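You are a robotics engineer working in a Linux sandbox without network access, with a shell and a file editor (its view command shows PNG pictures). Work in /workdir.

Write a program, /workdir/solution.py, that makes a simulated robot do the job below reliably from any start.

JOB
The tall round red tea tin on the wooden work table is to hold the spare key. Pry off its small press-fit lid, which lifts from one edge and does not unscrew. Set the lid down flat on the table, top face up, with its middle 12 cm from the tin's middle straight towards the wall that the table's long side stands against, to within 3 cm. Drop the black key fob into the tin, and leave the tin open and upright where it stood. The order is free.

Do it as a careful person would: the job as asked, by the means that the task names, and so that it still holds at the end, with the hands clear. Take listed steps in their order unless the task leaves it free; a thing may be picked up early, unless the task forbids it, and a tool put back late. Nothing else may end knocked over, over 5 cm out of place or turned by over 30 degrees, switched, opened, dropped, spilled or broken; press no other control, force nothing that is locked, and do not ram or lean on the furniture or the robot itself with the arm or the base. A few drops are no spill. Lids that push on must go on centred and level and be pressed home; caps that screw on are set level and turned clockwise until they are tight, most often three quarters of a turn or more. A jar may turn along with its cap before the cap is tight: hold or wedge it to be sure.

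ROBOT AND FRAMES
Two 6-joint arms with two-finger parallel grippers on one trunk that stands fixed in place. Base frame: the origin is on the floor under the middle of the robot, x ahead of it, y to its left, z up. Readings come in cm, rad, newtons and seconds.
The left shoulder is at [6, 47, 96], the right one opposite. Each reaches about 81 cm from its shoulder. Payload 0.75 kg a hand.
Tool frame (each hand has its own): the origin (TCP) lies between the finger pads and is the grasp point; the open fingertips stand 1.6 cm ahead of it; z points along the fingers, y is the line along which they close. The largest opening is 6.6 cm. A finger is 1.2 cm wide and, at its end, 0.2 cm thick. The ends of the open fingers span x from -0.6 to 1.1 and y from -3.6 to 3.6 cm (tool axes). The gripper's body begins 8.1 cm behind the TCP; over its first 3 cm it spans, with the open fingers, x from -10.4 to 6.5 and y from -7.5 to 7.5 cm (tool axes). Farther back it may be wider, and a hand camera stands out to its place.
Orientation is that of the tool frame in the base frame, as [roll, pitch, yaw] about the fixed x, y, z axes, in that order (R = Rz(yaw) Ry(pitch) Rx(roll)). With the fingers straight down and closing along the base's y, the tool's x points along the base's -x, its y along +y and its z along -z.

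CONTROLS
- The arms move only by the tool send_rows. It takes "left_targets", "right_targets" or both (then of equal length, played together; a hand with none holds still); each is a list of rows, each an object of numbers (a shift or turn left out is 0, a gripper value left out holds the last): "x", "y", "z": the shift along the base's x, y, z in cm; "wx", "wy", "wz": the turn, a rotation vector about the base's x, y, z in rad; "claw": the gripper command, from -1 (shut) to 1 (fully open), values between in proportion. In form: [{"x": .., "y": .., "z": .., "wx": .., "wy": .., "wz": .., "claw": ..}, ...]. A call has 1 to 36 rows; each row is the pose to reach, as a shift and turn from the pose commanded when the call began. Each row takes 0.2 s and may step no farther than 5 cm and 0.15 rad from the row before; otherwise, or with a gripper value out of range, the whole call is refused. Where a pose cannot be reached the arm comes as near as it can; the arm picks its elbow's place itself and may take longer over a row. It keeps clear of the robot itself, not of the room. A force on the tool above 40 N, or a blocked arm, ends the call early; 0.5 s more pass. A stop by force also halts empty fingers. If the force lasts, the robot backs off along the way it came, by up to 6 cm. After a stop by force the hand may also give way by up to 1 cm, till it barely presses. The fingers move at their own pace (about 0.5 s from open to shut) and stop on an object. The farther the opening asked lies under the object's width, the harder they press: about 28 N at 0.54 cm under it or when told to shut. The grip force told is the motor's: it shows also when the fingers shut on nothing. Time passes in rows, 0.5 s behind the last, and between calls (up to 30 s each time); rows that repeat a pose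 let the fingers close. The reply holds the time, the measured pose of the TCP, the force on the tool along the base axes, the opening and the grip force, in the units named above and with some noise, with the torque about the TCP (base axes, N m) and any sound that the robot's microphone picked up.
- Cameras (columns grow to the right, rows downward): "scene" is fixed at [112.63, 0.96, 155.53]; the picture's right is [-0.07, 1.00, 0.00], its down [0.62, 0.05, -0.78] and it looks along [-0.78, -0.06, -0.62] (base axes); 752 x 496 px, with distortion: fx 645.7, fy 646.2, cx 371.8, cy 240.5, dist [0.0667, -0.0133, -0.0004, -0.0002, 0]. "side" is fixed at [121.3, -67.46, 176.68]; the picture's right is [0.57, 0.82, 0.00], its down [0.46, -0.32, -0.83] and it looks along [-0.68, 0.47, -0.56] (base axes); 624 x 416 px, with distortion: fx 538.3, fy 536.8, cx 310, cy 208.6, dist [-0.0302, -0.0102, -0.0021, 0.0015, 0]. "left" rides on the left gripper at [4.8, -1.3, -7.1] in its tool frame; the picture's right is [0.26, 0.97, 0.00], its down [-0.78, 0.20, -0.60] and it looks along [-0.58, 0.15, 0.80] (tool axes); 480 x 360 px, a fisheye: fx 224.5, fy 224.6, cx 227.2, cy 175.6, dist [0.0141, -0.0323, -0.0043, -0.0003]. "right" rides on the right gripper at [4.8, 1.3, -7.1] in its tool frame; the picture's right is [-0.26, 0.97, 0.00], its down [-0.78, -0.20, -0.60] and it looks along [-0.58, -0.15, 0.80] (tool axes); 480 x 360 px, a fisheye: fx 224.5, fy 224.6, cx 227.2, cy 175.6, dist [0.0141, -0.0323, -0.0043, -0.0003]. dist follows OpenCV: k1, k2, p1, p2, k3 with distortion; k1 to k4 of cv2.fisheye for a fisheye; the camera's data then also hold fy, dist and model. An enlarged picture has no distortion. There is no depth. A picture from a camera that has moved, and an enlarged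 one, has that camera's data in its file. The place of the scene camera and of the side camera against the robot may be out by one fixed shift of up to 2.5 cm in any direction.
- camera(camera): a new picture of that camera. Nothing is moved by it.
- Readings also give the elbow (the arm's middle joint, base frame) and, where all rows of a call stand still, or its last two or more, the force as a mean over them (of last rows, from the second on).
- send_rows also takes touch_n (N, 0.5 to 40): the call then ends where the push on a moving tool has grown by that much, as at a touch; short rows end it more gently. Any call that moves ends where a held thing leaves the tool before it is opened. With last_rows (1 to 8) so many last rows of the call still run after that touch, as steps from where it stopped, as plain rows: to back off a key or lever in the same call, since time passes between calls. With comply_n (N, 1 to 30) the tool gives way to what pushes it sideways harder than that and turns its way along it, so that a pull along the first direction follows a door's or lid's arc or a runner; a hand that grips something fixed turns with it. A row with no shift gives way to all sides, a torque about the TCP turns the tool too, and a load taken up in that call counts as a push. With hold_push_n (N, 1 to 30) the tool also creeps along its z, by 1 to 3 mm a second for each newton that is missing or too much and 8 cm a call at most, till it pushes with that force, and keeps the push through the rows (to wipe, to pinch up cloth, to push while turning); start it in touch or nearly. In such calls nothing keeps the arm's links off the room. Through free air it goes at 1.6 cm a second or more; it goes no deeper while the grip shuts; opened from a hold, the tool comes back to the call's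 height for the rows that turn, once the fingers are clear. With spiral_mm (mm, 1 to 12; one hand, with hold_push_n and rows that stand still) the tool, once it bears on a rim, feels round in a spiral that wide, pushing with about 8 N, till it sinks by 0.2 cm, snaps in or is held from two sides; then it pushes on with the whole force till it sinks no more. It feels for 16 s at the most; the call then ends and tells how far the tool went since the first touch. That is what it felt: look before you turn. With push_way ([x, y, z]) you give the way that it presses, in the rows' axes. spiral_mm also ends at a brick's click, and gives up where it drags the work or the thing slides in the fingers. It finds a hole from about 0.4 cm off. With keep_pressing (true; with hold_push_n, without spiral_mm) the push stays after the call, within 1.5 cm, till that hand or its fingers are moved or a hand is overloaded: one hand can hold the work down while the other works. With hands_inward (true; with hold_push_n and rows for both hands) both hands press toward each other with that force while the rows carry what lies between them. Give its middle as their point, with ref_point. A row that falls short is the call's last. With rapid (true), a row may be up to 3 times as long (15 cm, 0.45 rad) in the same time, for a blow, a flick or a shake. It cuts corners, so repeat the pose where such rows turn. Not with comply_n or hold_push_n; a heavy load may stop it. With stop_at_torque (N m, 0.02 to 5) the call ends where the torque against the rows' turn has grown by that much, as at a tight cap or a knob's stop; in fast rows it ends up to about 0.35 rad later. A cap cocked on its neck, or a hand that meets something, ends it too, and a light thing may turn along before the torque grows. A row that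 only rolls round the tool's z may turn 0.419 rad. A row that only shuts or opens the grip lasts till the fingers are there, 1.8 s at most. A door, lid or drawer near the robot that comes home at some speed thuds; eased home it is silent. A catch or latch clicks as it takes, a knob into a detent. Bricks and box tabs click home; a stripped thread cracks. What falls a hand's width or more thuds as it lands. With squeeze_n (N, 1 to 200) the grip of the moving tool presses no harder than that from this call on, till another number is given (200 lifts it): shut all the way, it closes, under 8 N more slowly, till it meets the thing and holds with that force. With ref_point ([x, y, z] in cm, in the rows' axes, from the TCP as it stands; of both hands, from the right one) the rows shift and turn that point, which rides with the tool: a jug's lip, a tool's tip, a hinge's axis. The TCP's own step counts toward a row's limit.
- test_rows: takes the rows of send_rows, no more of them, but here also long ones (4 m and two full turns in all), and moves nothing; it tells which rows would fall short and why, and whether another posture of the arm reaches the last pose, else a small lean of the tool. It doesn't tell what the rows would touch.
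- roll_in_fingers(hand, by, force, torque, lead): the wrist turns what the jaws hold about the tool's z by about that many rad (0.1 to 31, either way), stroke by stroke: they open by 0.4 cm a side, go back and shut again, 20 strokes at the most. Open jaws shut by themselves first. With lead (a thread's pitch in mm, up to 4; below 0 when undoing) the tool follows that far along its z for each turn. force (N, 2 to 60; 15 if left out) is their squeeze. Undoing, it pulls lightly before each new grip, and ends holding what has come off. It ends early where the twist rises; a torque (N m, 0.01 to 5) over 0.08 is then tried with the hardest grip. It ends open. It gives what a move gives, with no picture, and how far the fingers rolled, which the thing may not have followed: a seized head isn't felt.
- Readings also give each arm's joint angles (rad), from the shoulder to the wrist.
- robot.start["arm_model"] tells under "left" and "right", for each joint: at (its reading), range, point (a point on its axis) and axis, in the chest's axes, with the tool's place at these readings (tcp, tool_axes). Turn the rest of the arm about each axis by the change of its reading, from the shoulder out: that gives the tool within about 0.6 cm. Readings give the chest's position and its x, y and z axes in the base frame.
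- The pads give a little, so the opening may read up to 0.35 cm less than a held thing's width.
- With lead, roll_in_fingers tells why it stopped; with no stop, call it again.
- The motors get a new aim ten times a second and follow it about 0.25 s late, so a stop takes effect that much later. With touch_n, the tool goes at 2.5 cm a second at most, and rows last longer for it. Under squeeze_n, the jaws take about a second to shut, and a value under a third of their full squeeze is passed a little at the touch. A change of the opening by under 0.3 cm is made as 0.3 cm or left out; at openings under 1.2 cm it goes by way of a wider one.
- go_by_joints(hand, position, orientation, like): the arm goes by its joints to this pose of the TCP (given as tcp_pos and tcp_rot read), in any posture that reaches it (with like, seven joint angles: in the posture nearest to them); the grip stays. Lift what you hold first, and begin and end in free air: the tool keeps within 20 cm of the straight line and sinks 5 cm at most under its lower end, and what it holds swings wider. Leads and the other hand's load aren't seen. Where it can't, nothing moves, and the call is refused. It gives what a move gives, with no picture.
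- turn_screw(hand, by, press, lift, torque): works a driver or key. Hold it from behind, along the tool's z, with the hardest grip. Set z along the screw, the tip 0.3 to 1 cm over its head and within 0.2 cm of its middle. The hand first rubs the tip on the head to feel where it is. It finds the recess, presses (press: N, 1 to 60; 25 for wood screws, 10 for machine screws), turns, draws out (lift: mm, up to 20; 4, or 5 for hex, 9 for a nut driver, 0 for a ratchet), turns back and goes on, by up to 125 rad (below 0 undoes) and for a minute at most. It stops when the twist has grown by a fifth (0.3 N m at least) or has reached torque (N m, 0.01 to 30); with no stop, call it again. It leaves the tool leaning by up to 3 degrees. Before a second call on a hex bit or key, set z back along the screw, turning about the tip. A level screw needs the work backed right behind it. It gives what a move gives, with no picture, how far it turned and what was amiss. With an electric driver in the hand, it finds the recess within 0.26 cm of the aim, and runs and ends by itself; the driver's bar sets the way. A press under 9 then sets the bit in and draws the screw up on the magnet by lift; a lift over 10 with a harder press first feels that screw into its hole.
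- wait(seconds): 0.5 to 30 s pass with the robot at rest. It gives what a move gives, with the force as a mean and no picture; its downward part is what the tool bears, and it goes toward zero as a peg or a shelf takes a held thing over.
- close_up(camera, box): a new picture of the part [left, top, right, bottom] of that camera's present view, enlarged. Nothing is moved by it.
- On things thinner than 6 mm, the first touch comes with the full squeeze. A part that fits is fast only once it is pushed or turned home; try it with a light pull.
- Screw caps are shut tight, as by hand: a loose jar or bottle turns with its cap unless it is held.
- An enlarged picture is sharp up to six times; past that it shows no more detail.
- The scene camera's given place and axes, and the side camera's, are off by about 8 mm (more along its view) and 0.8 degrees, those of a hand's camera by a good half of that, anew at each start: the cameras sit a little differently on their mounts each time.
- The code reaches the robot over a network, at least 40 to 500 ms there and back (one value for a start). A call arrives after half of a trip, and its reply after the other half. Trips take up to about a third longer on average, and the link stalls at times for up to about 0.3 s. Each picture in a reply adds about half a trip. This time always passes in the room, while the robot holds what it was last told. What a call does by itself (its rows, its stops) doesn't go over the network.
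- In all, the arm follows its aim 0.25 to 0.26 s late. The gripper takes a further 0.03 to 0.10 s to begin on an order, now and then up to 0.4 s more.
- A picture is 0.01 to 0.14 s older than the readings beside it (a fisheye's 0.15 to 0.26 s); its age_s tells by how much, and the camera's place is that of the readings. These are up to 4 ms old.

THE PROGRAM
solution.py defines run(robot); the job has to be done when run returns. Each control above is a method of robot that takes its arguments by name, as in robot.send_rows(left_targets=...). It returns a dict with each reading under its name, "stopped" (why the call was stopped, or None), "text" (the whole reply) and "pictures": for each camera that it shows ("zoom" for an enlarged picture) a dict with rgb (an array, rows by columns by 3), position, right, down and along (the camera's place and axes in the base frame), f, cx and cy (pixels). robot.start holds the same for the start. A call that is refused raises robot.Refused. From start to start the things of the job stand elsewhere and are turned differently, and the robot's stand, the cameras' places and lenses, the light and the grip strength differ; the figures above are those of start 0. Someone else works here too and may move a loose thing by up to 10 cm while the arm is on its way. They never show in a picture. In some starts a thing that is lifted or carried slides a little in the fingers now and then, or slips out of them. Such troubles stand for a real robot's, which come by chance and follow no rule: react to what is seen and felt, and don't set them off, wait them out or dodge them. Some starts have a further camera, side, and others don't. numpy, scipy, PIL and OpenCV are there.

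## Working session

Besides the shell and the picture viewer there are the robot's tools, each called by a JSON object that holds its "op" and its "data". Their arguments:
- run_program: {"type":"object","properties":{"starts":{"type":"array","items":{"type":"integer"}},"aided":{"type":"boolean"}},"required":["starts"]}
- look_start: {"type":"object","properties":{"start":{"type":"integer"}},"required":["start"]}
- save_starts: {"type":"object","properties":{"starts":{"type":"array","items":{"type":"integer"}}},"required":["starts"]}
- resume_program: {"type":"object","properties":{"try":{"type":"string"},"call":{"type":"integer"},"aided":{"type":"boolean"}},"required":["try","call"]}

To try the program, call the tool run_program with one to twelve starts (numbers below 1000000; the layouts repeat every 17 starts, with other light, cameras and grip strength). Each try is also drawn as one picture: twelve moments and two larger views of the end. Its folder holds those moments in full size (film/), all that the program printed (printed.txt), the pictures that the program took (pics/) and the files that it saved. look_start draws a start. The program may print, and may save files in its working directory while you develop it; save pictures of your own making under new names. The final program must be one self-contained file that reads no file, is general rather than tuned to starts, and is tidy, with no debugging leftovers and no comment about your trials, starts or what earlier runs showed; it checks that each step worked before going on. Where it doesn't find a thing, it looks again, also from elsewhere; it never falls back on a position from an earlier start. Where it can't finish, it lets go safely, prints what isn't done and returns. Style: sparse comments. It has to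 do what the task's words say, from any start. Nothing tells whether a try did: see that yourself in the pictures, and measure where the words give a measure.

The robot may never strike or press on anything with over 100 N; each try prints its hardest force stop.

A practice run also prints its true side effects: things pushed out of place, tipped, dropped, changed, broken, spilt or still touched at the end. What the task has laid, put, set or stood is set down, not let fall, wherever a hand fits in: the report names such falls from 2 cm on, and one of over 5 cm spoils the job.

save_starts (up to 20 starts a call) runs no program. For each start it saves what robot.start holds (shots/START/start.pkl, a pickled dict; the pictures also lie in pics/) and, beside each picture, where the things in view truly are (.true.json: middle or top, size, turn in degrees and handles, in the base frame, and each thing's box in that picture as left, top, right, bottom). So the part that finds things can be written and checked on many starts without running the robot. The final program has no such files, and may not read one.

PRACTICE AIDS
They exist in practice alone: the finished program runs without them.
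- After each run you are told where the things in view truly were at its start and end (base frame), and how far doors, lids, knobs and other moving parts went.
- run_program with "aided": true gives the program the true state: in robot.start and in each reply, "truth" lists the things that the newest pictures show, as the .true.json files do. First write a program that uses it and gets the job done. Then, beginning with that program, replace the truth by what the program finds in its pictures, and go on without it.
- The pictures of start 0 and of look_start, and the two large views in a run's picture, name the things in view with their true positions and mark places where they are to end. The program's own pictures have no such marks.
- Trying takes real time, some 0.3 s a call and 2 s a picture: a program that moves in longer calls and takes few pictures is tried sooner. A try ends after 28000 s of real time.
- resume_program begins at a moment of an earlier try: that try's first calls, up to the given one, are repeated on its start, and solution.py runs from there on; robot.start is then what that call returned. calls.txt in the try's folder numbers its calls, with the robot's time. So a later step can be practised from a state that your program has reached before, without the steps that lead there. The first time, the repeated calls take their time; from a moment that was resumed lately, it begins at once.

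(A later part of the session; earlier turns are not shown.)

```bash
cd /workdir/dev; cat p_see.py p_room2.py p_arm2.py
```

```text
def blur(image, sigma):
    return cv2.GaussianBlur(image, (0, 0), sigma)


def sample(image, uv):
    flat = uv.reshape(-1, 2)
    return ndimage.map_coordinates(image, [flat[:, 1], flat[:, 0]], order=1, mode="nearest").reshape(uv.shape[:-1])


class View:
    """A picture with its camera model and a mask of the parts that nothing known hides."""

    def __init__(self, picture):
        self.rgb = np.asarray(picture["rgb"], np.float32)
        self.origin = np.array(picture["position"], float)
        self.axes = np.column_stack([picture["right"], picture["down"], picture["along"]])
        self.focal = np.array([picture["f"], picture.get("fy", picture["f"])], float)
        self.centre = np.array([picture["cx"], picture["cy"]], float)
        self.model, self.dist = picture.get("model"), picture.get("dist")
        self.size = np.array(self.rgb.shape[1::-1])
        self.free = np.pad(np.ones(self.size[::-1] - 6, np.uint8), 3)

    @cached_property
    def red(self):
        r, g, b = np.moveaxis(blur(self.rgb, 1.0), -1, 0)
        return np.minimum(r - g, r - 2 * g + b) / (r + 12)

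    @cached_property
    def dark(self):
        return -0.4 * np.log(blur(self.rgb, 1.0)[..., :2].mean(-1) + 15)

    def project(self, points):
        c = (np.asarray(points, float) - self.origin) @ self.axes
        xy = c[..., :2] / np.maximum(c[..., 2:], 0.05)
        r2 = (xy ** 2).sum(-1, keepdims=True) + 1e-12
        if self.model == "fisheye":
            angle = np.arctan(np.sqrt(r2))
            xy = xy / np.sqrt(r2) * angle * np.polyval([*self.dist[::-1], 1], angle ** 2)
        elif self.model:
            k1, k2, p1, p2, k3 = self.dist
            r2 = np.minimum(r2, 1.5)
            mixed = 2 * (np.clip(xy, -1, 1) @ [p2, p1])[..., None]
            xy = xy * (np.polyval([k3, k2, k1, 1], r2) + mixed) + r2 * [p2, p1]
        return np.where(c[..., 2:] > 0, xy, 100 * xy + 1) * self.focal + self.centre

    def pixels_per_cm(self, point):
        return self.focal[0] / np.linalg.norm(point - self.origin)

    def sees(self, uv):
        u, v = np.moveaxis(np.clip(uv.round(), 0, self.size - 1).astype(int), -1, 0)
        return self.free[v, u] > 0

    def hide(self, points, margin=3):
        ahead = (points - self.origin) @ self.axes[:, 2] > 0.5
        if ahead.any():
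            hull = cv2.convexHull(self.project(points[ahead]).round().astype(np.int32))
            cv2.fillConvexPoly(self.free, hull, 0)
            cv2.polylines(self.free, [hull], True, 0, 2 * margin)

    def from_above(self, image, height):
        """An image of this view as a map of the level plane at that height, and the cells that it shows."""
        uv = self.project(np.dstack([GRID, np.full(GRID.shape[:2], height)])).astype(np.float32)
        return cv2.remap(image, uv, None, cv2.INTER_LINEAR), self.sees(uv)


def rings(*profile):
    around = np.linspace(0, 2 * np.pi, 64, endpoint=False)
    return np.concatenate([np.c_[r * np.cos(around), r * np.sin(around), np.full(64, z)] for r, z in profile])


def rounded_box(half, corner, edge):
    points = []
    for a, e in product(np.radians(np.arange(7.5, 360, 15)), np.radians([-90, -65, -40, -15, 15, 40, 65, 90])):
        way = np.array([np.cos(a), np.sin(a), np.sin(e)])
        radius = corner - edge + edge * np.cos(e)
        points.append(np.sign(way) * (half - [corner, corner, edge]) + way * [radius, radius, edge])
    return np.array(points)


# The tin's origin is the middle of its mouth; the lid's and the fob's is their middle.
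TIN_BODY = rings((TIN_RADIUS, -TIN_HEIGHT), (TIN_RADIUS, -3.9), (4.22, -3.4), (3.85, -2.6), (2.93, -1.95))
TIN_NECK = rings((NECK_RADIUS, -1.9), (NECK_RADIUS, 0))
LID = rings((LID_RADIUS, -LID_HEIGHT / 2), (LID_RADIUS, LID_HEIGHT / 2))
LID_CORE = rings((1.6, 0))[::11]
TIN_HULL = 1.05 * np.r_[TIN_BODY, LID + LID_SEAT * UP]
FOB = rounded_box(FOB_HALF, 0.6, 0.5)
FOB_BUTTONS = [np.array([(x + a, b, 0.8) for a, b in product((-0.54, 0.54), (-0.81, 0.81))]) for x in (-1.63, 0, 1.63)]


def outline(view, points, place, axes):
    """Points along the outline of a convex body, in its own axes, and their outward normals in the picture."""
    points = points[(place + points @ axes.T - view.origin) @ view.axes[:, 2] > 1.5]
    if len(points) < 3:
        return np.zeros((0, 3)), np.zeros((0, 2))
    loop = points[cv2.convexHull(view.project(place + points @ axes.T).astype(np.float32), returnPoints=False)[:, 0]]
    loop = np.r_[loop, loop[:1]]
    lengths = np.r_[0, np.cumsum(np.linalg.norm(np.diff(loop, axis=0), axis=1) + 1e-9)]
    at = np.arange(0.05, lengths[-1], 0.12)
    here, ahead = (np.column_stack([np.interp(s, lengths, c) for c in loop.T]) for s in (at, at + 0.01))
    along = view.project(place + ahead @ axes.T) - view.project(place + here @ axes.T)
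    return here, unit(along[:, ::-1] * [1, -1] + 1e-12)


def covered(view, points, body, place, axes):
    """Which of the points lie within the body's outline in the picture."""
    hull = cv2.convexHull(view.project(place + body @ axes.T).astype(np.float32))
    return np.array([cv2.pointPolygonTest(hull, tuple(uv), True) > -3
                     for uv in view.project(place + points @ axes.T).tolist()], bool)


def tin_edges(view, place, axes, closed):
    """The red edges of the tin: its upper body, its top, the gold band on its shoulder and its mouth."""
    top = LID + LID_SEAT * UP if closed else TIN_NECK
    eye = (view.origin - place) @ axes
    points, normals = outline(view, TIN_BODY, place, axes)
    keep = (points[:, 2] > -11) & ~covered(view, points, top, place, axes)
    parts = [(points[keep], normals[keep])]
    points, normals = outline(view, top, place, axes)
    keep = ~covered(view, points, TIN_BODY, place, axes)
    parts.append((points[keep], normals[keep]))
    bands = [((2.93, -1.95), -1)] + ([((LID_RADIUS, -1.75), 1)] if closed else [((2.61, -1.75), 1), ((2.23, 0), -1)])
    for band, sign in bands:
        points, normals = outline(view, rings(band), place, axes)
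        keep = (unit(points * LEVEL) * unit((eye - points) * LEVEL)).sum(1) > 0.05
        parts.append((points[keep], sign * normals[keep]))
    return parts


def lid_edges(view, place, axes):
    return [outline(view, LID, place, axes)]


def fob_edges(view, place, axes, held=False, buttons=True):
    """The fob's outline and buttons. On the table its lower edges are lost in its shadow and mirror image."""
    points, normals = outline(view, FOB, place, axes)
    keep = held | (points[:, 2] > -0.3)
    parts = [(points[keep], normals[keep])]
    if buttons and unit(view.origin - place) @ axes[:, 2] > 0.2:
        parts += [(p, -n) for p, n in (outline(view, button, place, axes) for button in FOB_BUTTONS)]
    return parts


def finger_edges(view, place, axes, opening):
    parts = []
    for (a, b), side in product(FINGER_EDGES, (1, -1)):
        points = (np.linspace(a, b, 22)[1:-1] + [0, opening / 2, 0]) * [1, side, 1]
        along = side * np.gradient(view.project(place + points @ axes.T), axis=0)
        parts.append((points, unit(along[:, ::-1] * [1, -1])))
    return parts


def nearest_edges(view, cue, uv, normals, reach):
    """Where the cue drops most along each normal, and by how much."""
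    def profile(image, offsets):
        at = uv[:, None] + offsets[..., None] * normals[:, None]
        return sum(sample(image, at + k * normals[:, None, ::-1] * [1, -1]) for k in (-1.5, 0, 1.5)) / 3

    steps = np.arange(-reach - 2, reach + 2.1, 0.5)
    values = profile(cue, steps[None])
    drops, steps = values[:, :-8] - values[:, 8:], steps[4:-4]
    best = np.argmax(drops * (1 - 0.5 * (steps / reach) ** 2), axis=1)
    fine = np.arange(-3, 3.1, 0.5)
    colours = np.stack([profile(view.rgb[..., c], steps[best, None] + fine) for c in range(3)], -1)
    weights = ((colours[:, 2:] - colours[:, :-2]) ** 2).sum(-1) + 1e-9
    offsets = steps[best] + weights @ fine[1:-1] / weights.sum(1)
    return uv + offsets[:, None] * normals, drops.max(1)


# turns: how far the shape may be turned about its own axes from where it is expected.
Shape = namedtuple("Shape", "name cue edges radius turns")
CLOSED_TIN = Shape("tin", "red", partial(tin_edges, closed=True), 7, (0.06, 0.06, 0.001))
OPEN_TIN = Shape("tin", "red", partial(tin_edges, closed=False), 7, (0.06, 0.06, 0.001))
LOOSE_LID = Shape("lid", "red", lid_edges, 4, (0.06, 0.06, 0.001))
FOB_FACE_UP = Shape("fob", "dark", fob_edges, 5, (0.06, 0.06, 0.1))
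FOB_FACE_DOWN = FOB_FACE_UP._replace(edges=partial(fob_edges, buttons=False))
TINS, FOBS = (CLOSED_TIN, OPEN_TIN), (FOB_FACE_UP, FOB_FACE_DOWN)

# shown: share of the edges in view; match: share of these that were found; doubt: uncertainty of the place.
Sighting = namedtuple("Sighting", "shape place axes shown match doubt upturned", defaults=(np.eye(3), 0, 0, np.inf, False))


def fit(view, guess, reach, turns=None):
    """Moves a guessed sighting by up to reach (one number, or one for each base axis) onto the picture's edges."""
    shape, place, axes = guess[:3]
    cue, turns, reach = getattr(view, shape.cue), turns or shape.turns, np.broadcast_to(reach, 3)

    def edges_at(x):
        pose = place + x[:3], axes @ turn(x[3:])
        points, normals = (np.concatenate(part) for part in zip(*shape.edges(view, *pose)))
        return points, normals, pose[0] + points @ pose[1].T

    spread = np.r_[reach / 2, turns]
    scale = view.pixels_per_cm(place)
    step = max(reach.max() / 10, 0.12)
    probe = max(step * scale, 2.5)
    across = np.arange(-reach.max(), reach.max() + 0.01, step)
    depths = np.linspace(-1, 1, 7) * reach.max() * (scale * reach.max() > 0.02 * view.focal[0])
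    ray = unit(place - view.origin)
    right = unit(np.cross(view.axes[:, 1], ray))
    shifts = np.array(list(product(across, across, np.unique(depths)))) @ [right, np.cross(ray, right), ray]
    best, x = -np.inf, np.zeros(6)
    for yaw in np.linspace(-2, 2, 1 + 2 * int(turns[2] / 0.05)) * turns[2] * (turns[2] >= 0.05):
        _, normals, world = edges_at(np.r_[np.zeros(5), yaw])
        few = slice(None, None, len(world) // 60 + 1)
        uv, out = view.project(world[few] + shifts[:, None]), probe * normals[few]
        drop = np.clip(sample(cue, uv - out) - sample(cue, uv + out), -0.3, 0.3)
        score = (drop * view.sees(uv - out) * view.sees(uv + out)).sum(1) / (len(out) + 1)
        score -= 0.01 * ((shifts / reach.max()) ** 2).sum(1)
        if score.max() > best:
            best, x = score.max(), np.r_[shifts[score.argmax()], 0, 0, yaw]

    for window in np.maximum(np.array([1.6, 1.0, 0.6, 0.3, 0]) * probe, 3):
        points, normals, world = edges_at(x)
        uv = view.project(world)
        visible = view.sees(uv)
        found, strength = nearest_edges(view, cue, uv, normals, window)
        use = visible & view.sees(found) & (strength > 0.07)
        if use.sum() < 15:
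            return Sighting(shape, place, axes)

        def errors(x):
            uv = view.project(place + x[:3] + points[use] @ (axes @ turn(x[3:])).T)
            return ((uv - found[use]) * normals[use]).sum(1)

        soft = window / 4
        result = least_squares(lambda dx: np.r_[soft * np.arcsinh(errors(x + dx) / soft), 2 * (x + dx) / spread],
                               np.zeros(6), x_scale=spread)
        x = x + result.x
    good = np.abs(errors(x)) < max(1.5, 0.07 * scale)
    covariance = 4 * np.linalg.inv(result.jac.T @ result.jac)
    return Sighting(shape, place + x[:3], axes @ turn(x[3:]), visible.mean(), good.sum() / visible.sum(),
                    np.sqrt(np.trace(covariance[:3, :3])))


def track(view, guesses, reach, doubt=0.4):
    """Finds a thing again from the first of the guessed sightings that matches well, else from the best."""
    fits = []
    for guess, within in product(guesses, (reach, reach / 3)):
        fits.append(fit(view, guess, within))
        if fits[-1].match > 0.8 and fits[-1].doubt < doubt:
            return fits[-1]
    seen = max(fits, key=lambda seen: seen.match * (seen.doubt < doubt))
    if seen.match < 0.55 or seen.doubt > doubt:
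        raise Trouble(f"the {seen.shape.name} is not where it was")
    return seen


def red_patches(view, height, least, most):
    """Middles of the red patches whose area, taken at that height, lies within the limits."""
    red, seen = view.from_above(view.red, height)
    mask = cv2.morphologyEx(((red > 0.2) & seen).astype(np.uint8), cv2.MORPH_OPEN, np.ones((5, 5)))
    count, labels, stats, _ = cv2.connectedComponentsWithStats(cv2.morphologyEx(mask, cv2.MORPH_CLOSE, np.ones((7, 7))))
    return [np.r_[GRID[labels == k].mean(0), height] for k in range(1, count)
            if least < stats[k, cv2.CC_STAT_AREA] * CELL ** 2 < most]


def tin_guesses(view):
    return [(place + (TIN_HEIGHT - 11) * UP, np.eye(3)) for place in red_patches(view, TABLE_TOP + 11, 60, 600)]


def lid_guesses(view):
    return [(place, np.eye(3)) for place in red_patches(view, TABLE_TOP + LID_HEIGHT / 2, 8, 70)]


def upturned(view, lid):
    """Whether the lid lies hollow side up, so that its far inner wall shows dark under its rim."""
    eye, around = view.origin - lid.place, rings((1, 0))
    far = around[np.linalg.norm((NECK_RADIUS * around + 2 * eye / eye[2]) * LEVEL, axis=1) < 2.1]
    rim, wall = (sample(view.dark, view.project(lid.place + r * far + z * UP)) for r, z in ((2.55, 1.1), (NECK_RADIUS, 0.1)))
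    return len(far) > 5 and np.median(wall - rim) > 0.12


def woodiness(rgb):
    r, g, b = np.moveaxis(rgb, -1, 0)
    return np.minimum(2 * (r - g), 1.5 * (g - b)) / (r + 15)


def on_wood(view, seen):
    """Whether the table shows round a lid or fob."""
    half = FOB_HALF * [1.3, 1.65, 0] if seen.shape.name == "fob" else (LID_RADIUS + 1.8) * LEVEL
    uv = view.project(seen.place + rings((1, 0)) * half @ seen.axes.T)
    wood = sample(woodiness(blur(view.rgb, 2)), uv) > 0.06
    return wood[view.sees(uv)].sum() > 0.65 * view.sees(uv).sum()


def fob_guesses(view):
    """Places and axes of the dark oblongs that lie on wood, the most fob-like first."""
    rgb, seen = view.from_above(blur(view.rgb, 0.7), TABLE_TOP + 1)
    around = cv2.morphologyEx(blur(rgb[..., 0], 1.5) * seen, cv2.MORPH_CLOSE, np.ones((33, 33)))
    dark = np.where(seen, np.clip((1 - rgb[..., 0] / (around + 3)) / 0.7, 0, 1), 0.4).astype(np.float32)
    wood = np.where(seen, woodiness(rgb) > 0.1, 0.5).astype(np.float32)
    patch = np.stack(np.meshgrid(*[np.arange(-24, 25) * CELL] * 2, indexing="ij"), -1)
    yaws, scores = np.arange(18) * np.pi / 18, []
    for yaw in yaws:
        beyond = (np.abs(patch @ rot_z(yaw)[:2, :2]) - FOB_HALF[:2]).max(-1)
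        rim, border = ((band / band.sum()).astype(np.float32) for band in
                       ((beyond < -0.1) & (beyond > -0.9), (beyond > 0.6) & (beyond < 1.6)))
        scores.append(cv2.filter2D(dark, -1, rim - border) * (cv2.filter2D(wood, -1, border - rim) > 0.3))
    score = np.max(scores, axis=0)
    peaks = np.argwhere((score == ndimage.maximum_filter(score, 25)) & (score > 0.35))
< truncated lines 301-326 >
..._z(angle)[:2, :2]).T)

    normal = rot_z(max(np.angle(grain) / 2 + np.linspace(-0.15, 0.15, 31), key=straightness))[:, 0]
    low, high = np.percentile(cells @ normal[:2], [0.3, 99.7])
    return (normal, high) if high > -low else (-normal, -low)


def hand_balls(opening):
    """Balls (x, y, z, radius) that cover a hand, in tool axes; the first eight are the fingers."""
    finger = [(0.45, 0.1, 1.05, 0.55), (0.3, 0.6, -0.6, 1.1), (0.2, 1.2, -2.8, 1.9), (0.2, 1.6, -5.5, 2.6)]
    balls = [(x, side * (y + opening / 2), z, r) for x, y, z, r in finger for side in (-1, 1)]
    balls += [(0, y, -9.3, 3.0) for y in (-5.5, -2.75, 0, 2.75, 5.5)]
    balls += [(5.0, y, -8.3, 1.9) for y in (-1.3, 1.3)]
    balls += [(-4.5, 0, -11.5, 2.5), (-8.3, -1, -11.3, 2.9), (-8.3, 1, -11.3, 2.9)]
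    balls += [(0, 0, z, 3.8) for z in (-13.5, -17, -20.5)]
    return np.array(balls)


class Room:
    """What the arms have to keep clear of: the table, the robot's platform, the wall and the things, as posts."""

    POSTS = {"tin": [(0, TIN_RADIUS, 16.3), (0, LID_RADIUS, 19)], "lid": [(0, LID_RADIUS, LID_HEIGHT)],
             "fob": [(along, 1.8, 1.5) for along in (-2, 0, 2)]}

    def __init__(self):
        self.wall = None
        self.things = {}

    def gaps(self, centres, radii, ignore=None):
        x, z = centres[:, 0], centres[:, 2]
        gaps = [z - TABLE_TOP, np.hypot(np.maximum(x - PLATFORM_FRONT, 0), np.maximum(z - PLATFORM_TOP, 0)) - 1]
        if self.wall is not None:
            gaps.append(self.wall[1] - centres @ self.wall[0])
        for name, seen in self.things.items():
            for along, radius, height in self.POSTS[name] * (name != ignore):
                side = np.linalg.norm((centres - seen.place - along * seen.axes[:, 0])[:, :2], axis=1) - radius
                gaps.append(np.hypot(np.maximum(side, 0), np.maximum(z - TABLE_TOP - height, 0)))
        return np.min(gaps, axis=0) - radii


class Arm:
    """One arm. Its joints have dead play from friction, which every command makes up for."""

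    def __init__(self, robot, hand, room):
        self.robot, self.hand, self.room = robot, hand, room
        self.shoulder = np.add(robot.start["arm_model"][hand]["point"][1], robot.start["chest position"])
        self.home = self.shoulder + [24, 0, 20], leaning(0, 0)
        self.other = self.camera = None
        self.load, self.rest = np.zeros((0, 4)), None
        self.unit_play = np.array([2.0, 13.0, 7.0, 3.0, 3.0, 3.5]) * 1e-3
        self.lag, self.side = np.zeros(6), np.zeros(6)
        self.sounds, self.random = [], np.random.default_rng(0)
        self.read(robot.start)

    def read(self, reply):
        self.p = np.array(reply[self.hand + "_tcp_pos"], float)
        self.axes = Rotation.from_euler("xyz", reply[self.hand + "_tcp_rot"]).as_matrix()
        self.opening, self.force = reply[self.hand + "_opening"], reply[self.hand + "_wrist_force"]
        self.q = inverse(self.p, self.axes, self.shoulder)
        self.sounds += re.findall(r"\w+", " ".join(re.findall(r"^heard:(.*)", reply["text"], re.MULTILINE)))

    def balls(self, q, opening=None):
        p, axes, elbow = forward(q, self.shoulder)
        hand = np.r_[hand_balls(self.opening if opening is None else opening), self.load]
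        forearm = np.linspace(p - HAND * axes[:, 2], elbow, 7)[1:]
        return np.r_[p + hand[:, :3] @ axes.T, forearm], np.r_[hand[:, 3], [3.5] * 6]

    def clearance(self, q, handling=None):
        """Least distance from anything; the fingers and their load may come near what they are handling."""
        centres, radii = self.balls(q, OPEN if handling else None)
        gaps = self.room.gaps(centres, radii)
        if handling:
            near = np.r_[0:8, len(radii) - 6 - len(self.load):len(radii) - 6]
            gaps[near] = self.room.gaps(centres[near] + 2 * UP, radii[near], ignore=handling)
        others, other_radii = self.other.balls(self.other.q)
        between = np.linalg.norm(centres[:, None] - others, axis=2) - radii[:, None] - other_radii
        return min(gaps.min(), between.min() - 2)

    def strain(self, p, axes, handling=None, allowance=0.0):
        """How near a pose is to the arm's limits and to obstacles; infinite if it can't be taken."""
        reach = np.linalg.norm(p - HAND * axes[:, 2] - self.shoulder)
        q = inverse(p, axes, self.shoulder)
        slack = np.array([(59.6 + allowance - reach) / 4.5, (reach - 20) / 8, (1.19 - q[1]) / 0.15, (2.85 - abs(q[3])) / 0.6,
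                          (q[4] - 0.3) / 0.45, (2.12 - q[4]) / 0.25, (2.85 - abs(q[5])) / 0.5, 1])
        if slack.min() > 0:
            slack[-1] = (self.clearance(q, handling) - 0.8 + allowance) / 2.5
        return 3 * (np.maximum(1 - slack, 0) ** 2).sum() if slack.min() > 0 else np.inf

    def play_factor(self, q):
        p, _, elbow = forward(q, self.shoulder)
        lever = np.linalg.norm((p + elbow - 2 * self.shoulder)[:2])
        return np.array([1, np.clip(0.25 + lever / 85, 0.55, 1.4), 1, 1, 1, 1])

    def send(self, rows, **options):
        reply = self.robot.send_rows(**{self.hand + "_targets": rows}, **options)
        self.read(reply)
        if reply["stopped"]:
            self.lag, self.side = np.zeros(6), np.zeros(6)
            raise Trouble(f"the {self.hand} arm stopped: {reply['stopped']}")

    def nudge(self, shift, spin=(0, 0, 0), about=None):
        """Changes the command as it stands, whatever the arm is pressing on."""
        n = int(max(np.linalg.norm(shift) / 0.6, np.linalg.norm(spin) / 0.025)) + 1
        rows = [dict(zip(ROW_KEYS, (np.r_[shift, spin] * k / n).tolist())) for k in range(1, n + 1)]
        self.send(rows, **({} if about is None else {"ref_point": (about - self.p).tolist()}))

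    def follow(self, path, free=True):
        for first in range(0, len(path), 12):
            part = path[first:first + 12]
            start, lag, last, rows = self.q, self.lag, self.q, []
            p0, axes0, _ = forward(start + lag, self.shoulder)
            for q in part:
                way = np.sign(q - last) * (np.abs(q - last) > 1.5e-3)
                lag = np.where(way == 0, lag, way * np.maximum(self.unit_play * self.play_factor(q), way * lag))
                last = np.where(way == 0, last, q)
                p, axes, _ = forward(q + lag, self.shoulder)
                rows.append(dict(zip(ROW_KEYS, np.r_[p - p0, turn_between(axes0, axes)].tolist())))
            self.send(rows)
            self.note_play(lag + part[-1] - self.q, self.q - start, lag, free and len(path) <= 3)
            if np.linalg.norm(forward(part[-1], self.shoulder)[0] - self.p) > 3.5:
                raise Trouble(f"the {self.hand} arm does not follow its path")

    def note_play(self, lag, moved, aimed, learn):
        factor = self.play_factor(self.q)
        play = self.unit_play * factor
        sliding = np.abs(moved) > 3e-3
        way = np.sign(aimed)
        if learn:
            seen = np.where(sliding & (way * self.side < 0) & (way * moved > 0), 0.46 * (play + way * lag), play)
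            self.unit_play = np.clip(0.5 * (play + seen) / factor, 1e-3, [0.006, 0.03, 0.018, 0.008, 0.008, 0.008])
            play = self.unit_play * factor
        self.side = np.where(sliding, way, self.side)
        self.lag = np.where(sliding, way * play, np.clip(lag, -2.2 * play - 2e-3, 2.2 * play + 2e-3))

    def line(self, p, axes=None, step=1.2, free=True):
        w = np.zeros(3) if axes is None else turn_between(self.axes, axes)
        n = int(max(np.linalg.norm(p - self.p) / step, np.linalg.norm(w) / 0.06)) + 1
        self.follow([inverse(self.p + (p - self.p) * k / n, turn(w * k / n) @ self.axes, self.shoulder)
                     for k in range(1, n + 1)], free)

    def settle(self, p, axes, within):
        """Goes straight to a pose and corrects what is left of the way; height counts for less."""
        for _ in range(7):
            if np.linalg.norm((p - self.p) * SLACK) < within and np.linalg.norm(turn_between(self.axes, axes)) < 0.025:
                return
            self.line(p, axes)
            if self.force[2] > BEARING and self.p[2] > p[2]:
                raise Trouble(f"the {self.hand} hand has met something")
        if np.linalg.norm((p - self.p) * SLACK) > within + 0.4:
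            raise Trouble(f"the {self.hand} hand does not get to its place")

    def sweep(self, start, end):
        """Joint angles from start to end in steps that make rows of a calm pace."""
        probe = [forward(q, self.shoulder) for q in np.linspace(start, end, 7)]
        n = max(max(np.linalg.norm(b[0] - a[0]) / 2.4, np.linalg.norm(turn_between(a[1], b[1])) / 0.09)
                for a, b in zip(probe, probe[1:]))
        return list(np.linspace(start, end, int(max(6 * n, np.abs(end - start).max() / 0.1)) + 2)[1:])

    def travel(self, p, axes):
        """Goes to a pose through free air, by the shortest clear detour if the direct way is not clear."""
        goal = inverse(p, axes, self.shoulder)
        ends = [(forward(q, self.shoulder)[0], self.clearance(q) - 0.4) for q in (self.q, goal)]

        def clear(q, widening):
            at = forward(q, self.shoulder)[0]
            return self.clearance(q) > min(4.0, *(gap + widening * np.linalg.norm(at - end) for end, gap in ends))

        scatter = self.random.normal(size=(900, 2, 3)) * self.random.uniform(0, 7, (900, 1, 1))
        detours = sorted([self.p, p] + scatter + 25 * UP * self.random.random((900, 2, 1)) ** 2,
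                         key=lambda stops: np.linalg.norm(np.diff([self.p, *stops, p], axis=0), axis=1).sum())
        for widening, detour in product((0.4, 0.25), [[], *detours]):
            stops = [inverse(at, turned, self.shoulder, reach=57) for at, turned in zip(detour, (self.axes, axes))]
            if all(clear(q, widening) and np.isfinite(self.strain(*forward(q, self.shoulder)[:2])) for q in stops):
                path = [q for a, b in zip([self.q, *stops], [*stops, goal]) for q in self.sweep(a, b)]
                if all(clear(q, widening) for q in path):
                    self.follow(path)
                    return self.settle(p, axes, within=0.6)
        raise Trouble(f"the {self.hand} arm has no clear way")

    def grip(self, claw):
        self.send([{"claw": claw}] * 3)

    def lower(self, most, way=-UP, through=None):
        """Lowers the hand in small steps, keeping to the line through a point if one is given.
        Where the hand stops following the steps, it eases off and returns True."""
        moves = []
        while sum(moves) < most and len(moves) < 30:
            start = self.p
            aim = start if through is None else through + (start - through) @ way * way
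            self.line(aim + 0.35 * way, free=False)
            moves.append((self.p - start) @ way)
            if self.force[2] > BEARING or (self.force[2] > 6 and len(moves) > 1 and sum(moves[-2:]) < 0.25):
                self.line(self.p - 0.1 * way, free=False)
                return True
        return False

    def carry(self, centres, radius):
        """Notes what the hand holds, as balls round these points."""
        self.load = np.c_[(centres - self.p) @ self.axes, np.full(len(centres), radius)]

    def release(self):
        self.grip(1)
        self.load, self.rest = np.zeros((0, 4)), None

    def set_down(self, leave=True):
        """Sets what the hand holds down at its rest."""
        p, axes = self.rest
        self.travel(p + 5 * UP, axes)
        self.settle(p + 1.6 * UP, axes, 0.3)
        self.lower(4)
        self.release()
        if leave:
            self.line(self.p + 6 * UP)

    def let_go(self):
        """Lowers what the hand holds onto whatever lies below."""
        if self.rest is not None:
            any(self.lower(8) for _ in range(5))
            self.release()

    def park(self):
        holding = self.rest is not None and self.opening > 1
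        if not holding and self.opening < OPEN - 0.3:
            self.release()
        if self.clearance(self.q) < 3:
            self.line(self.p + 5 * UP)
        if holding:
            self.set_down()
        if np.linalg.norm(self.p - self.home[0]) > 3:
            self.travel(*self.home)


class Camera:
    """A fixed camera, or that of the given arm. Its views have the robot masked out."""

    def __init__(self, robot, name, arms, arm=None):
        self.robot, self.name, self.arms, self.arm = robot, name, arms, arm
        self.shift = np.zeros(3)
        self.lens = self.mount = None

    def prepare(self):
        """Learns the lens. A hand camera sits a little off its told place, and the fingertips show by how much."""
        arm, lens = self.arm, View(self.robot.camera(camera=self.name)["pictures"][self.name])
        if arm:
            shape = Shape("fingers", "dark", partial(finger_edges, opening=arm.opening), 5, (1e-4,) * 3)
            fingers = fit(lens, Sighting(shape, arm.p, arm.axes), 1.8)
            if fingers.match < 0.5:
                raise Trouble(f"the {self.name} camera does not show its fingers")
            self.shift = (arm.p - fingers.place) @ arm.axes
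            self.mount = (lens.origin - arm.p) @ arm.axes, arm.axes.T @ lens.axes
        self.lens = lens

    def register(self, known):
        """Shifts a fixed camera so that it sees a thing where that is known to be."""
        seen = fit(self.view(known.place, known.shape.radius + 4), known, 5, (0.015, 0.015, 0.001))
        if seen.match > 0.7 and seen.shown > 0.4:
            self.shift += known.place - seen.place

    def view(self, point=None, radius=None):
        """The whole picture, or a close-up of what lies within the radius round the point."""
        arm = self.arm
        if self.lens is None:
            self.prepare()
        if arm:
            self.lens.origin, self.lens.axes = arm.p + arm.axes @ self.mount[0], arm.axes @ self.mount[1]
        shift = arm.axes @ self.shift if arm else self.shift
        if point is None:
            view = View(self.robot.camera(camera=self.name)["pictures"][self.name])
        else:
            half = np.clip(radius * self.lens.pixels_per_cm(point - shift), 30, 150)
            middle = np.clip(self.lens.project(point - shift), half / 2, self.lens.size - half / 2)
            box = np.clip([middle - half, middle + half], 0, self.lens.size).astype(int).ravel().tolist()
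            view = View(self.robot.close_up(camera=self.name, box=box)["pictures"]["zoom"])
        view.origin += shift
        self.mask(view)
        return view

    def mask(self, view):
        for arm in self.arms:
            if arm is self.arm:
                finger = np.r_[FINGER_EDGES.reshape(-1, 3), FINGER_ROOT] + [0, arm.opening / 2, 0]
                for side in (1, -1):
                    view.hide(arm.p + finger * [1, side, 1] @ arm.axes.T)
            else:
                for centre, radius in zip(*arm.balls(arm.q)):
                    view.hide(centre + rings((radius + 0.5, 0))[::4] @ view.axes.T)
```

```bash
cd /workdir; ls runs | tail -30; cat dev/x.py; cat dev/lg.sh; cat dev/tail.py; cat dev/cover2.py
```

```text
018_start52
018_start53
019_start46
020_start53
021_start54
021_start55
021_start56
021_start57
021_start58
021_start59
022_start27
022_start29
022_start40
022_start44
022_start51
022_start56
023_start44
023_start46
023_start60
023_start61
023_start62
023_start63
023_start64
023_start65
024_start61
024_start66
024_start67
024_start68
024_start69
024_start70

def run(robot):
    k=int(abs(robot.start["left_wrist_force"][0]*10+robot.start["right_wrist_torque"][1]*100))%3
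    Job.SKEWS,Job.LEANS=[((.35,-.35),Job.LEANS),((.65,-.65),Job.LEANS),((0,),(.8,))][k]
    print("variant",k)
    Job(_Spy(robot)).work()
#!/bin/bash
# lg.sh RUN [what]
f=/workdir/runs/$1*/log.txt
case "$2" in
 pry) awk '/ pry$/{p=1} /set_down/{p=0} p' $f | grep -v "  pic" | sed 's/ F\[[-0-9., ]*\] y[-0-9]* t[0-9]*//' | cut -c1-190;;
 fit) grep -v -e "  rows" -e "  pic" $f | cut -c1-170;;
 *) grep -e " -> " -e TROUBLE -e heard -e stop $f | grep -v -e "rows.* o [0-9.]* *$" -e "rows.* o [0-9.]*  *T\[" | cut -c1-200;;
esac


# ---- dev logging ----
import time as _time, sys as _sys
np.set_printoptions(precision=2, suppress=True, linewidth=220)
_log = open("log.txt", "w")
_state = {"t": 0, "n": 0, "truth": {}}
def L(*a):
    print("%4d %6.1f" % (_state["n"], _state["t"]), *a, file=_log, flush=True)
def _tr():
    return " ".join("%s%s y%d t%d" % (k, v["centre"], v["yaw"], v["tilt"]) for k, v in _state["truth"].items())
class _Spy:
    def __init__(s, r):
        s._r = r; s.start = r.start; s.Refused = r.Refused
    def __getattr__(s, k):
        f = getattr(s._r, k)
        def g(**kw):
            r = f(**kw); _state["n"] += 1; _state["t"] = r.get("time", _state["t"])
            for t in r.get("truth") or []:
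                n = {"round red tea caddy": "T", "round red tea caddy lid": "L", "key fob": "F"}.get(t["name"])
                if n: _state["truth"][n] = t
            if k == "send_rows":
                h = "left" if "left_targets" in kw else "right"; rows = kw[h + "_targets"]
                L("  rows", h[0], len(rows), np.array([rows[-1].get(c, 0) for c in "xyz"]), rows[-1].get("claw", ""), "->", np.array(r[h + "_tcp_pos"]), np.array(r[h + "_tcp_rot"]),
                  "F", np.round(r[h + "_wrist_force"]), "o", r[h + "_opening"], r["stopped"] or "", *[l for l in r["text"].split("\n") if l.startswith("heard")], _tr() if {_sys._getframe(i).f_code.co_name for i in (3, 4)} & {"pry", "lower", "drop_fob", "open_tin", "insert", "turn_lid", "take_lid"} else "")
            else:
                L("  pic", k, kw, _tr())
            return r
        return g
_fit0 = fit
def fit(view, guess, reach, turns=None):
    s = _fit0(view, guess, reach, turns)
    name, edges, place = s.shape.name, s.shape.edges, guess.place
    L("  fit", name + ("-" if getattr(edges, "keywords", {}).get("buttons") is False else ""), s.place, "moved", s.place - place, "up", s.axes[:, 2], "s %.2f m %.2f d %.2f" % (s.shown, s.match, s.doubt))
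    im = (255 * (view.rgb[:, :, ::-1] / 255.) ** .6).astype(np.uint8).copy(); im[view.free == 0] = im[view.free == 0] * .8 + [30, 0, 0]
    for p, n in edges(view, s.place, s.axes):
        for u in view.project(s.place + p @ s.axes.T)[::2]:
            if np.abs(u).max() < 5000: cv2.circle(im, tuple(np.round(u).astype(int).tolist()), 1, (0, 255, 0), -1)
    cv2.imwrite("fit%03d_%s_%02d.jpg" % (_state["n"], name[:3], int(s.match * 99)), im, [cv2.IMWRITE_JPEG_QUALITY, 80])
    return s
_ow0 = on_wood
def on_wood(view, seen):
    half = FOB_HALF * [1.3, 1.65, 0] if seen.shape.name == "fob" else (LID_RADIUS + 1.8) * LEVEL
    uv = view.project(seen.place + rings((1, 0)) * half @ seen.axes.T)
    w = sample(woodiness(blur(view.rgb, 2)), uv)[view.sees(uv)]
    r = _ow0(view, seen); L("  fit wood", r, len(w), np.percentile(w, [10, 35, 60]) if len(w) else "")
    return r
_up0 = upturned
def upturned(view, lid):
    r = _up0(view, lid); L("  fit upturned", r)
    return r
def _wrap(cls, name):
    f = getattr(cls, name)
    def g(self, *a, **k):
        L(name); t = _time.process_time()
        try:
            r = f(self, *a, **k)
        except Trouble as e:
            L(name, "TROUBLE", e); raise
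        if name.startswith("plan"): L(name, "->", r and (r[0].hand, np.array(r[1], float), *r[2:]), "%.1fs" % (_time.process_time() - t))
        if name == "survey": L("survey -> tin", self.tin.place, "lid", self.lid and self.lid.place, "goal", self.lid_goal(), "fob", self.fob and self.fob.place, "wall", self.room.wall[0][:2], round(self.room.wall[1]), "|", _tr())
        return r
    setattr(cls, name, g)
for _n in DEV_WRAP.split():
    if hasattr(Job, _n): _wrap(Job, _n)
_wrap(Arm, "set_down")
def run(robot):
    Job(_Spy(robot)).work()
from cover import *
import time
def plan(self,azs,leans):
    for arm, azimuth, lean, flipped in product(self.arms, azs, leans, (True, False)):
        p, axes = self.fob_grip(self.fob, (azimuth, lean, flipped))
        cost = arm.strain(p, axes, "fob")
        if cost < np.inf:
            lead = self.fob.axes @ rot_z(azimuth)[:, 0]
            cost += arm.strain(p - 9 * axes[:, 2], axes) / 2
            if cost<np.inf and self.plan_insertion(arm, (self.fob.place + FOB_HALF[0] * lead - p) @ axes * [1,0,1], lead @ axes)[0]<np.inf: return True
    return False
def grippable(self,azs,leans):
    for arm, azimuth, lean, flipped in product(self.arms, azs, leans, (True, False)):
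        p, axes = self.fob_grip(self.fob, (azimuth, lean, flipped))
        if arm.strain(p, axes, "fob")+arm.strain(p - 9 * axes[:, 2], axes)<np.inf: return True
    return False
A=(0,np.pi); B=A+(.5,-.5,np.pi+.5,np.pi-.5); L1=(.1,.2,.3,.4,.5); L2=L1+(.65,.8)
def one(s):
    j,T,F,yaw=setup(s); rng=np.random.default_rng(s); out=[]
    for k in range(30):
        t,f,y=T.copy(),F.copy(),yaw
        a=rng.uniform(0,6.283); d=rng.uniform(3,10)*np.array([np.cos(a),np.sin(a),0])
        if k%3==1: t+=d
        elif k%3==0: f+=d; y+=rng.normal()*0.5
        else: f=F+(T-F)*LEVEL*rng.uniform(0,1.1)+rng.normal(size=3)*4*LEVEL; y=rng.uniform(0,3.14)
        ax=rot_z(y); pts=f+np.outer([-2,0,2],ax[:,0])
        if np.linalg.norm((pts-t)[:,:2],axis=1).min()<6.2 or min(t[0]-3,f[0])<24: continue
        j.tin=Sighting(OPEN_TIN,t*LEVEL+96.6*UP); j.fob=Sighting(FOB_FACE_UP,f,ax)
        j.room.things={'tin':j.tin,'fob':j.fob,'lid':Sighting(LOOSE_LID,j.lid_goal())}
        a=plan(j,A,L1); b=a or plan(j,B,L1); c=b or plan(j,B,L2); g=c or grippable(j,B,L2)
        out.append((s,k%3,a,b,c,g,t[:2].round(),f[:2].round(),round(np.degrees(y)),round(np.linalg.norm((f-t)[:2]),1)))
    return out
if __name__=='__main__':
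    res=sum(Pool().map(one,range(17)),[])
    for m in (0,1,2):
        r=[x for x in res if x[1]==m]; print(['fob moved','tin moved','slipped'][m],len(r),[sum(x[k] for x in r) for k in (2,3,4,5)])
    for x in res:
        if not x[4]: print(x)
```

```bash
cd /workdir; for s in 61 66 67 68 69 70; do echo == $s; cat runs/024_start$s/printed.txt | head -12; grep -e "plan_fob ->" runs/024_start$s/log.txt | head -3; done
```

```text
== 61
variant 2
Trying again: the fob cannot be brought over the tin
Trying again: the fob cannot be brought over the tin
Trying again: the fob cannot be brought over the tin
Trying again: the fob cannot be brought over the tin
Trying again: the fob cannot be brought over the tin
Trying again: the fob cannot be brought over the tin
Trying again: the fob cannot be brought over the tin
Not done: the fob is not in the tin
  70   93.8 plan_fob -> ('right', array([3.14, 0.8 , 0.  ])) 0.0s
 117  182.0 plan_fob -> ('right', array([0. , 0.8, 0. ])) 0.0s
 167  272.7 plan_fob -> ('right', array([0. , 0.8, 0. ])) 0.0s
== 66
variant 1
Done.
  70   70.7 plan_fob -> ('left', array([2.49, 0.4 , 0.  ])) 0.6s
== 67
variant 0
Done.
  62   64.4 plan_fob -> ('right', array([-0.35,  0.1 ,  0.  ])) 0.1s
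== 68
variant 2
Trying again: neither arm can take the fob to the tin
Trying again: neither arm can take the fob to the tin
Trying again: neither arm can take the fob to the tin
Trying again: neither arm can take the fob to the tin
Trying again: neither arm can take the fob to the tin
Trying again: neither arm can take the fob to the tin
Trying again: neither arm can take the fob to the tin
Not done: the fob is not in the tin
  59   70.4 plan_fob -> None 0.0s
  65   70.4 plan_fob -> None 0.0s
  71   70.4 plan_fob -> None 0.0s
== 69
variant 0
Done.
  73   73.5 plan_fob -> ('left', array([3.49, 0.2 , 0.  ])) 0.2s
== 70
variant 0
Done.
  63   60.3 plan_fob -> ('left', array([2.79, 0.4 , 0.  ])) 0.5s
```

```bash
cd /workdir; for d in runs/01[4-9]_* runs/02[0-4]_*; do [ -f $d/log.txt ] && echo "$d $(tail -1 $d/printed.txt | cut -c1-30) $(grep -e 'plan_fob ->' $d/log.txt | sed 's/.*-> //; s/array//; s/ [0-9.]*s$//' | tr '\n' ' ' | cut -c1-150)"; done
```

```text
runs/014_start17 Done. ('left', ([3.14, 0.3 , 0.  ]), ()) 
runs/014_start18 Done. ('left', ([3.14, 0.2 , 0.  ]), ()) 
runs/014_start20 Done. ('left', ([0. , 0.2, 0. ]), ()) ('left', ([0. , 0.2, 1. ]), ()) 
runs/014_start21 Done. ('left', ([3.14, 0.3 , 0.  ]), ()) None None None None None None None None 
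runs/014_start22 Done. ('right', ([0. , 0.3, 1. ]), ()) 
runs/014_start27 Not done: the fob is not in th ('right', ([3.14, 0.1 , 0.  ]), ()) ('right', ([3.14, 0.1 , 0.  ]), ()) ('right', ([3.14, 0.1 , 0.  ]), ()) ('right', ([3.14, 0.1 , 0.  ]), ()) ('righ
runs/015_start21 inf [ 40.   0. 108.] 
runs/016_start18 Done. ('left', ([3.14, 0.2 , 0.  ]), ()) 
runs/016_start21 Done. ('left', ([3.14, 0.4 , 1.  ]), ()) 
runs/016_start23 Not done: the fob is not in th ('left', ([0. , 0.4, 1. ]), ()) ('right', ([0. , 0.1, 0. ]), ()) ('right', ([0. , 0.1, 0. ]), ()) ('right', ([0. , 0.1, 0. ]), ()) ('right', ([0. , 0.
runs/016_start24 Not done: the fob is not in th ('left', ([0. , 0.4, 0. ]), ()) ('left', ([0. , 0.3, 0. ]), ()) 
runs/016_start25 Done. ('left', ([3.14, 0.1 , 0.  ]), ()) 
runs/016_start26 Done. ('left', ([3.14, 0.2 , 0.  ]), ()) 
runs/016_start27 Done. ('right', ([0. , 0.2, 1. ]), ()) 
runs/016_start28 Done. ('left', ([3.14, 0.3 , 0.  ]), ()) 
runs/017_start29 Done. ('left', ([3.14, 0.4 , 1.  ]), ()) 
runs/017_start30 Done. ('left', ([0. , 0.4, 1. ]), ()) 
runs/017_start31 Done. ('left', ([0. , 0.2, 1. ]), ()) 
runs/017_start32 Done. ('left', ([0. , 0.3, 1. ]), ()) 
runs/017_start33 Done. ('right', ([0. , 0.1, 0. ]), ()) ('right', ([0. , 0.1, 0. ]), ()) ('right', ([0. , 0.1, 0. ]), ()) 
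runs/017_start36 Done. ('left', ([3.14, 0.4 , 0.  ]), ()) ('left', ([3.14, 0.4 , 0.  ]), ()) 
runs/017_start40 Done. ('left', ([0. , 0.4, 1. ]), ()) 
runs/017_start41 Done. ('left', ([0. , 0.4, 0. ]), ()) ('left', ([0. , 0.4, 0. ]), ()) 
runs/018_start42 Done. ('left', ([3.14, 0.1 , 0.  ]), ()) 
runs/018_start43 Done. ('left', ([0. , 0.2, 0. ]), ()) 
runs/018_start44 Done. ('right', ([3.14, 0.2 , 0.  ]), ()) ('right', ([0. , 0.2, 0. ]), ()) 
runs/018_start45 Done. ('left', ([3.14, 0.3 , 0.  ]), ()) 
runs/018_start46 Not done: the fob is not in th ('left', ([3.14, 0.5 , 1.  ]), ()) ('left', ([3.14, 0.4 , 1.  ]), ()) ('left', ([0. , 0.5, 1. ]), ()) ('left', ([0. , 0.5, 1. ]), ()) ('left', ([0. , 
runs/018_start47 Done. ('left', ([0. , 0.4, 1. ]), ()) 
runs/018_start48 Done. ('left', ([0. , 0.2, 1. ]), ()) 
runs/018_start49 Done. ('left', ([0. , 0.2, 1. ]), ()) 
runs/018_start50 Done. ('right', ([0. , 0.1, 0. ]), ()) 
runs/018_start51 Done. ('left', ([3.14, 0.3 , 0.  ]), ()) 
runs/018_start52 Done. ('left', ([3.14, 0.2 , 0.  ]), ()) 
runs/018_start53 Done. ('left', ([3.14, 0.3 , 0.  ]), ()) 
runs/019_start46 Refused: row 1 steps farther t 
runs/020_start53  
runs/021_start54 Done. 
runs/021_start55 Done. 
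runs/021_start56 Done. 
runs/021_start57 Done. 
runs/021_start58 Done. 
runs/021_start59 Done. 
runs/022_start27 stop here 
runs/022_start29 stop here 
runs/022_start40 stop here 
runs/022_start44 stop here 
runs/022_start51 stop here 
runs/022_start56 stop here 
runs/023_start44 Done. ('right', ([3.14, 0.2 , 0.  ])) 
runs/023_start46 Done. ('left', ([3.14, 0.5 , 1.  ])) 
runs/023_start60 Done. ('left', ([0. , 0.2, 0. ])) 
runs/023_start61 Done. ('right', ([3.14, 0.2 , 0.  ])) ('right', ([3.14, 0.2 , 0.  ])) 
runs/023_start62 Done. ('left', ([3.14, 0.3 , 0.  ])) 
runs/023_start63 Done. ('left', ([3.14, 0.5 , 1.  ])) 
runs/023_start64 Done. ('left', ([0. , 0.4, 1. ])) 
runs/023_start65 Done. ('left', ([0. , 0.2, 1. ])) 
runs/024_start61 Not done: the fob is not in th ('right', ([3.14, 0.8 , 0.  ])) ('right', ([0. , 0.8, 0. ])) ('right', ([0. , 0.8, 0. ])) ('right', ([0. , 0.8, 0. ])) ('right', ([0. , 0.8, 0. ])) ('
runs/024_start66 Done. ('left', ([2.49, 0.4 , 0.  ])) 
runs/024_start67 Done. ('right', ([-0.35,  0.1 ,  0.  ])) 
runs/024_start68 Not done: the fob is not in th None None None None None None None 
runs/024_start69 Done. ('left', ([3.49, 0.2 , 0.  ])) 
runs/024_start70 Done. ('left', ([2.79, 0.4 , 0.  ])) 
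```

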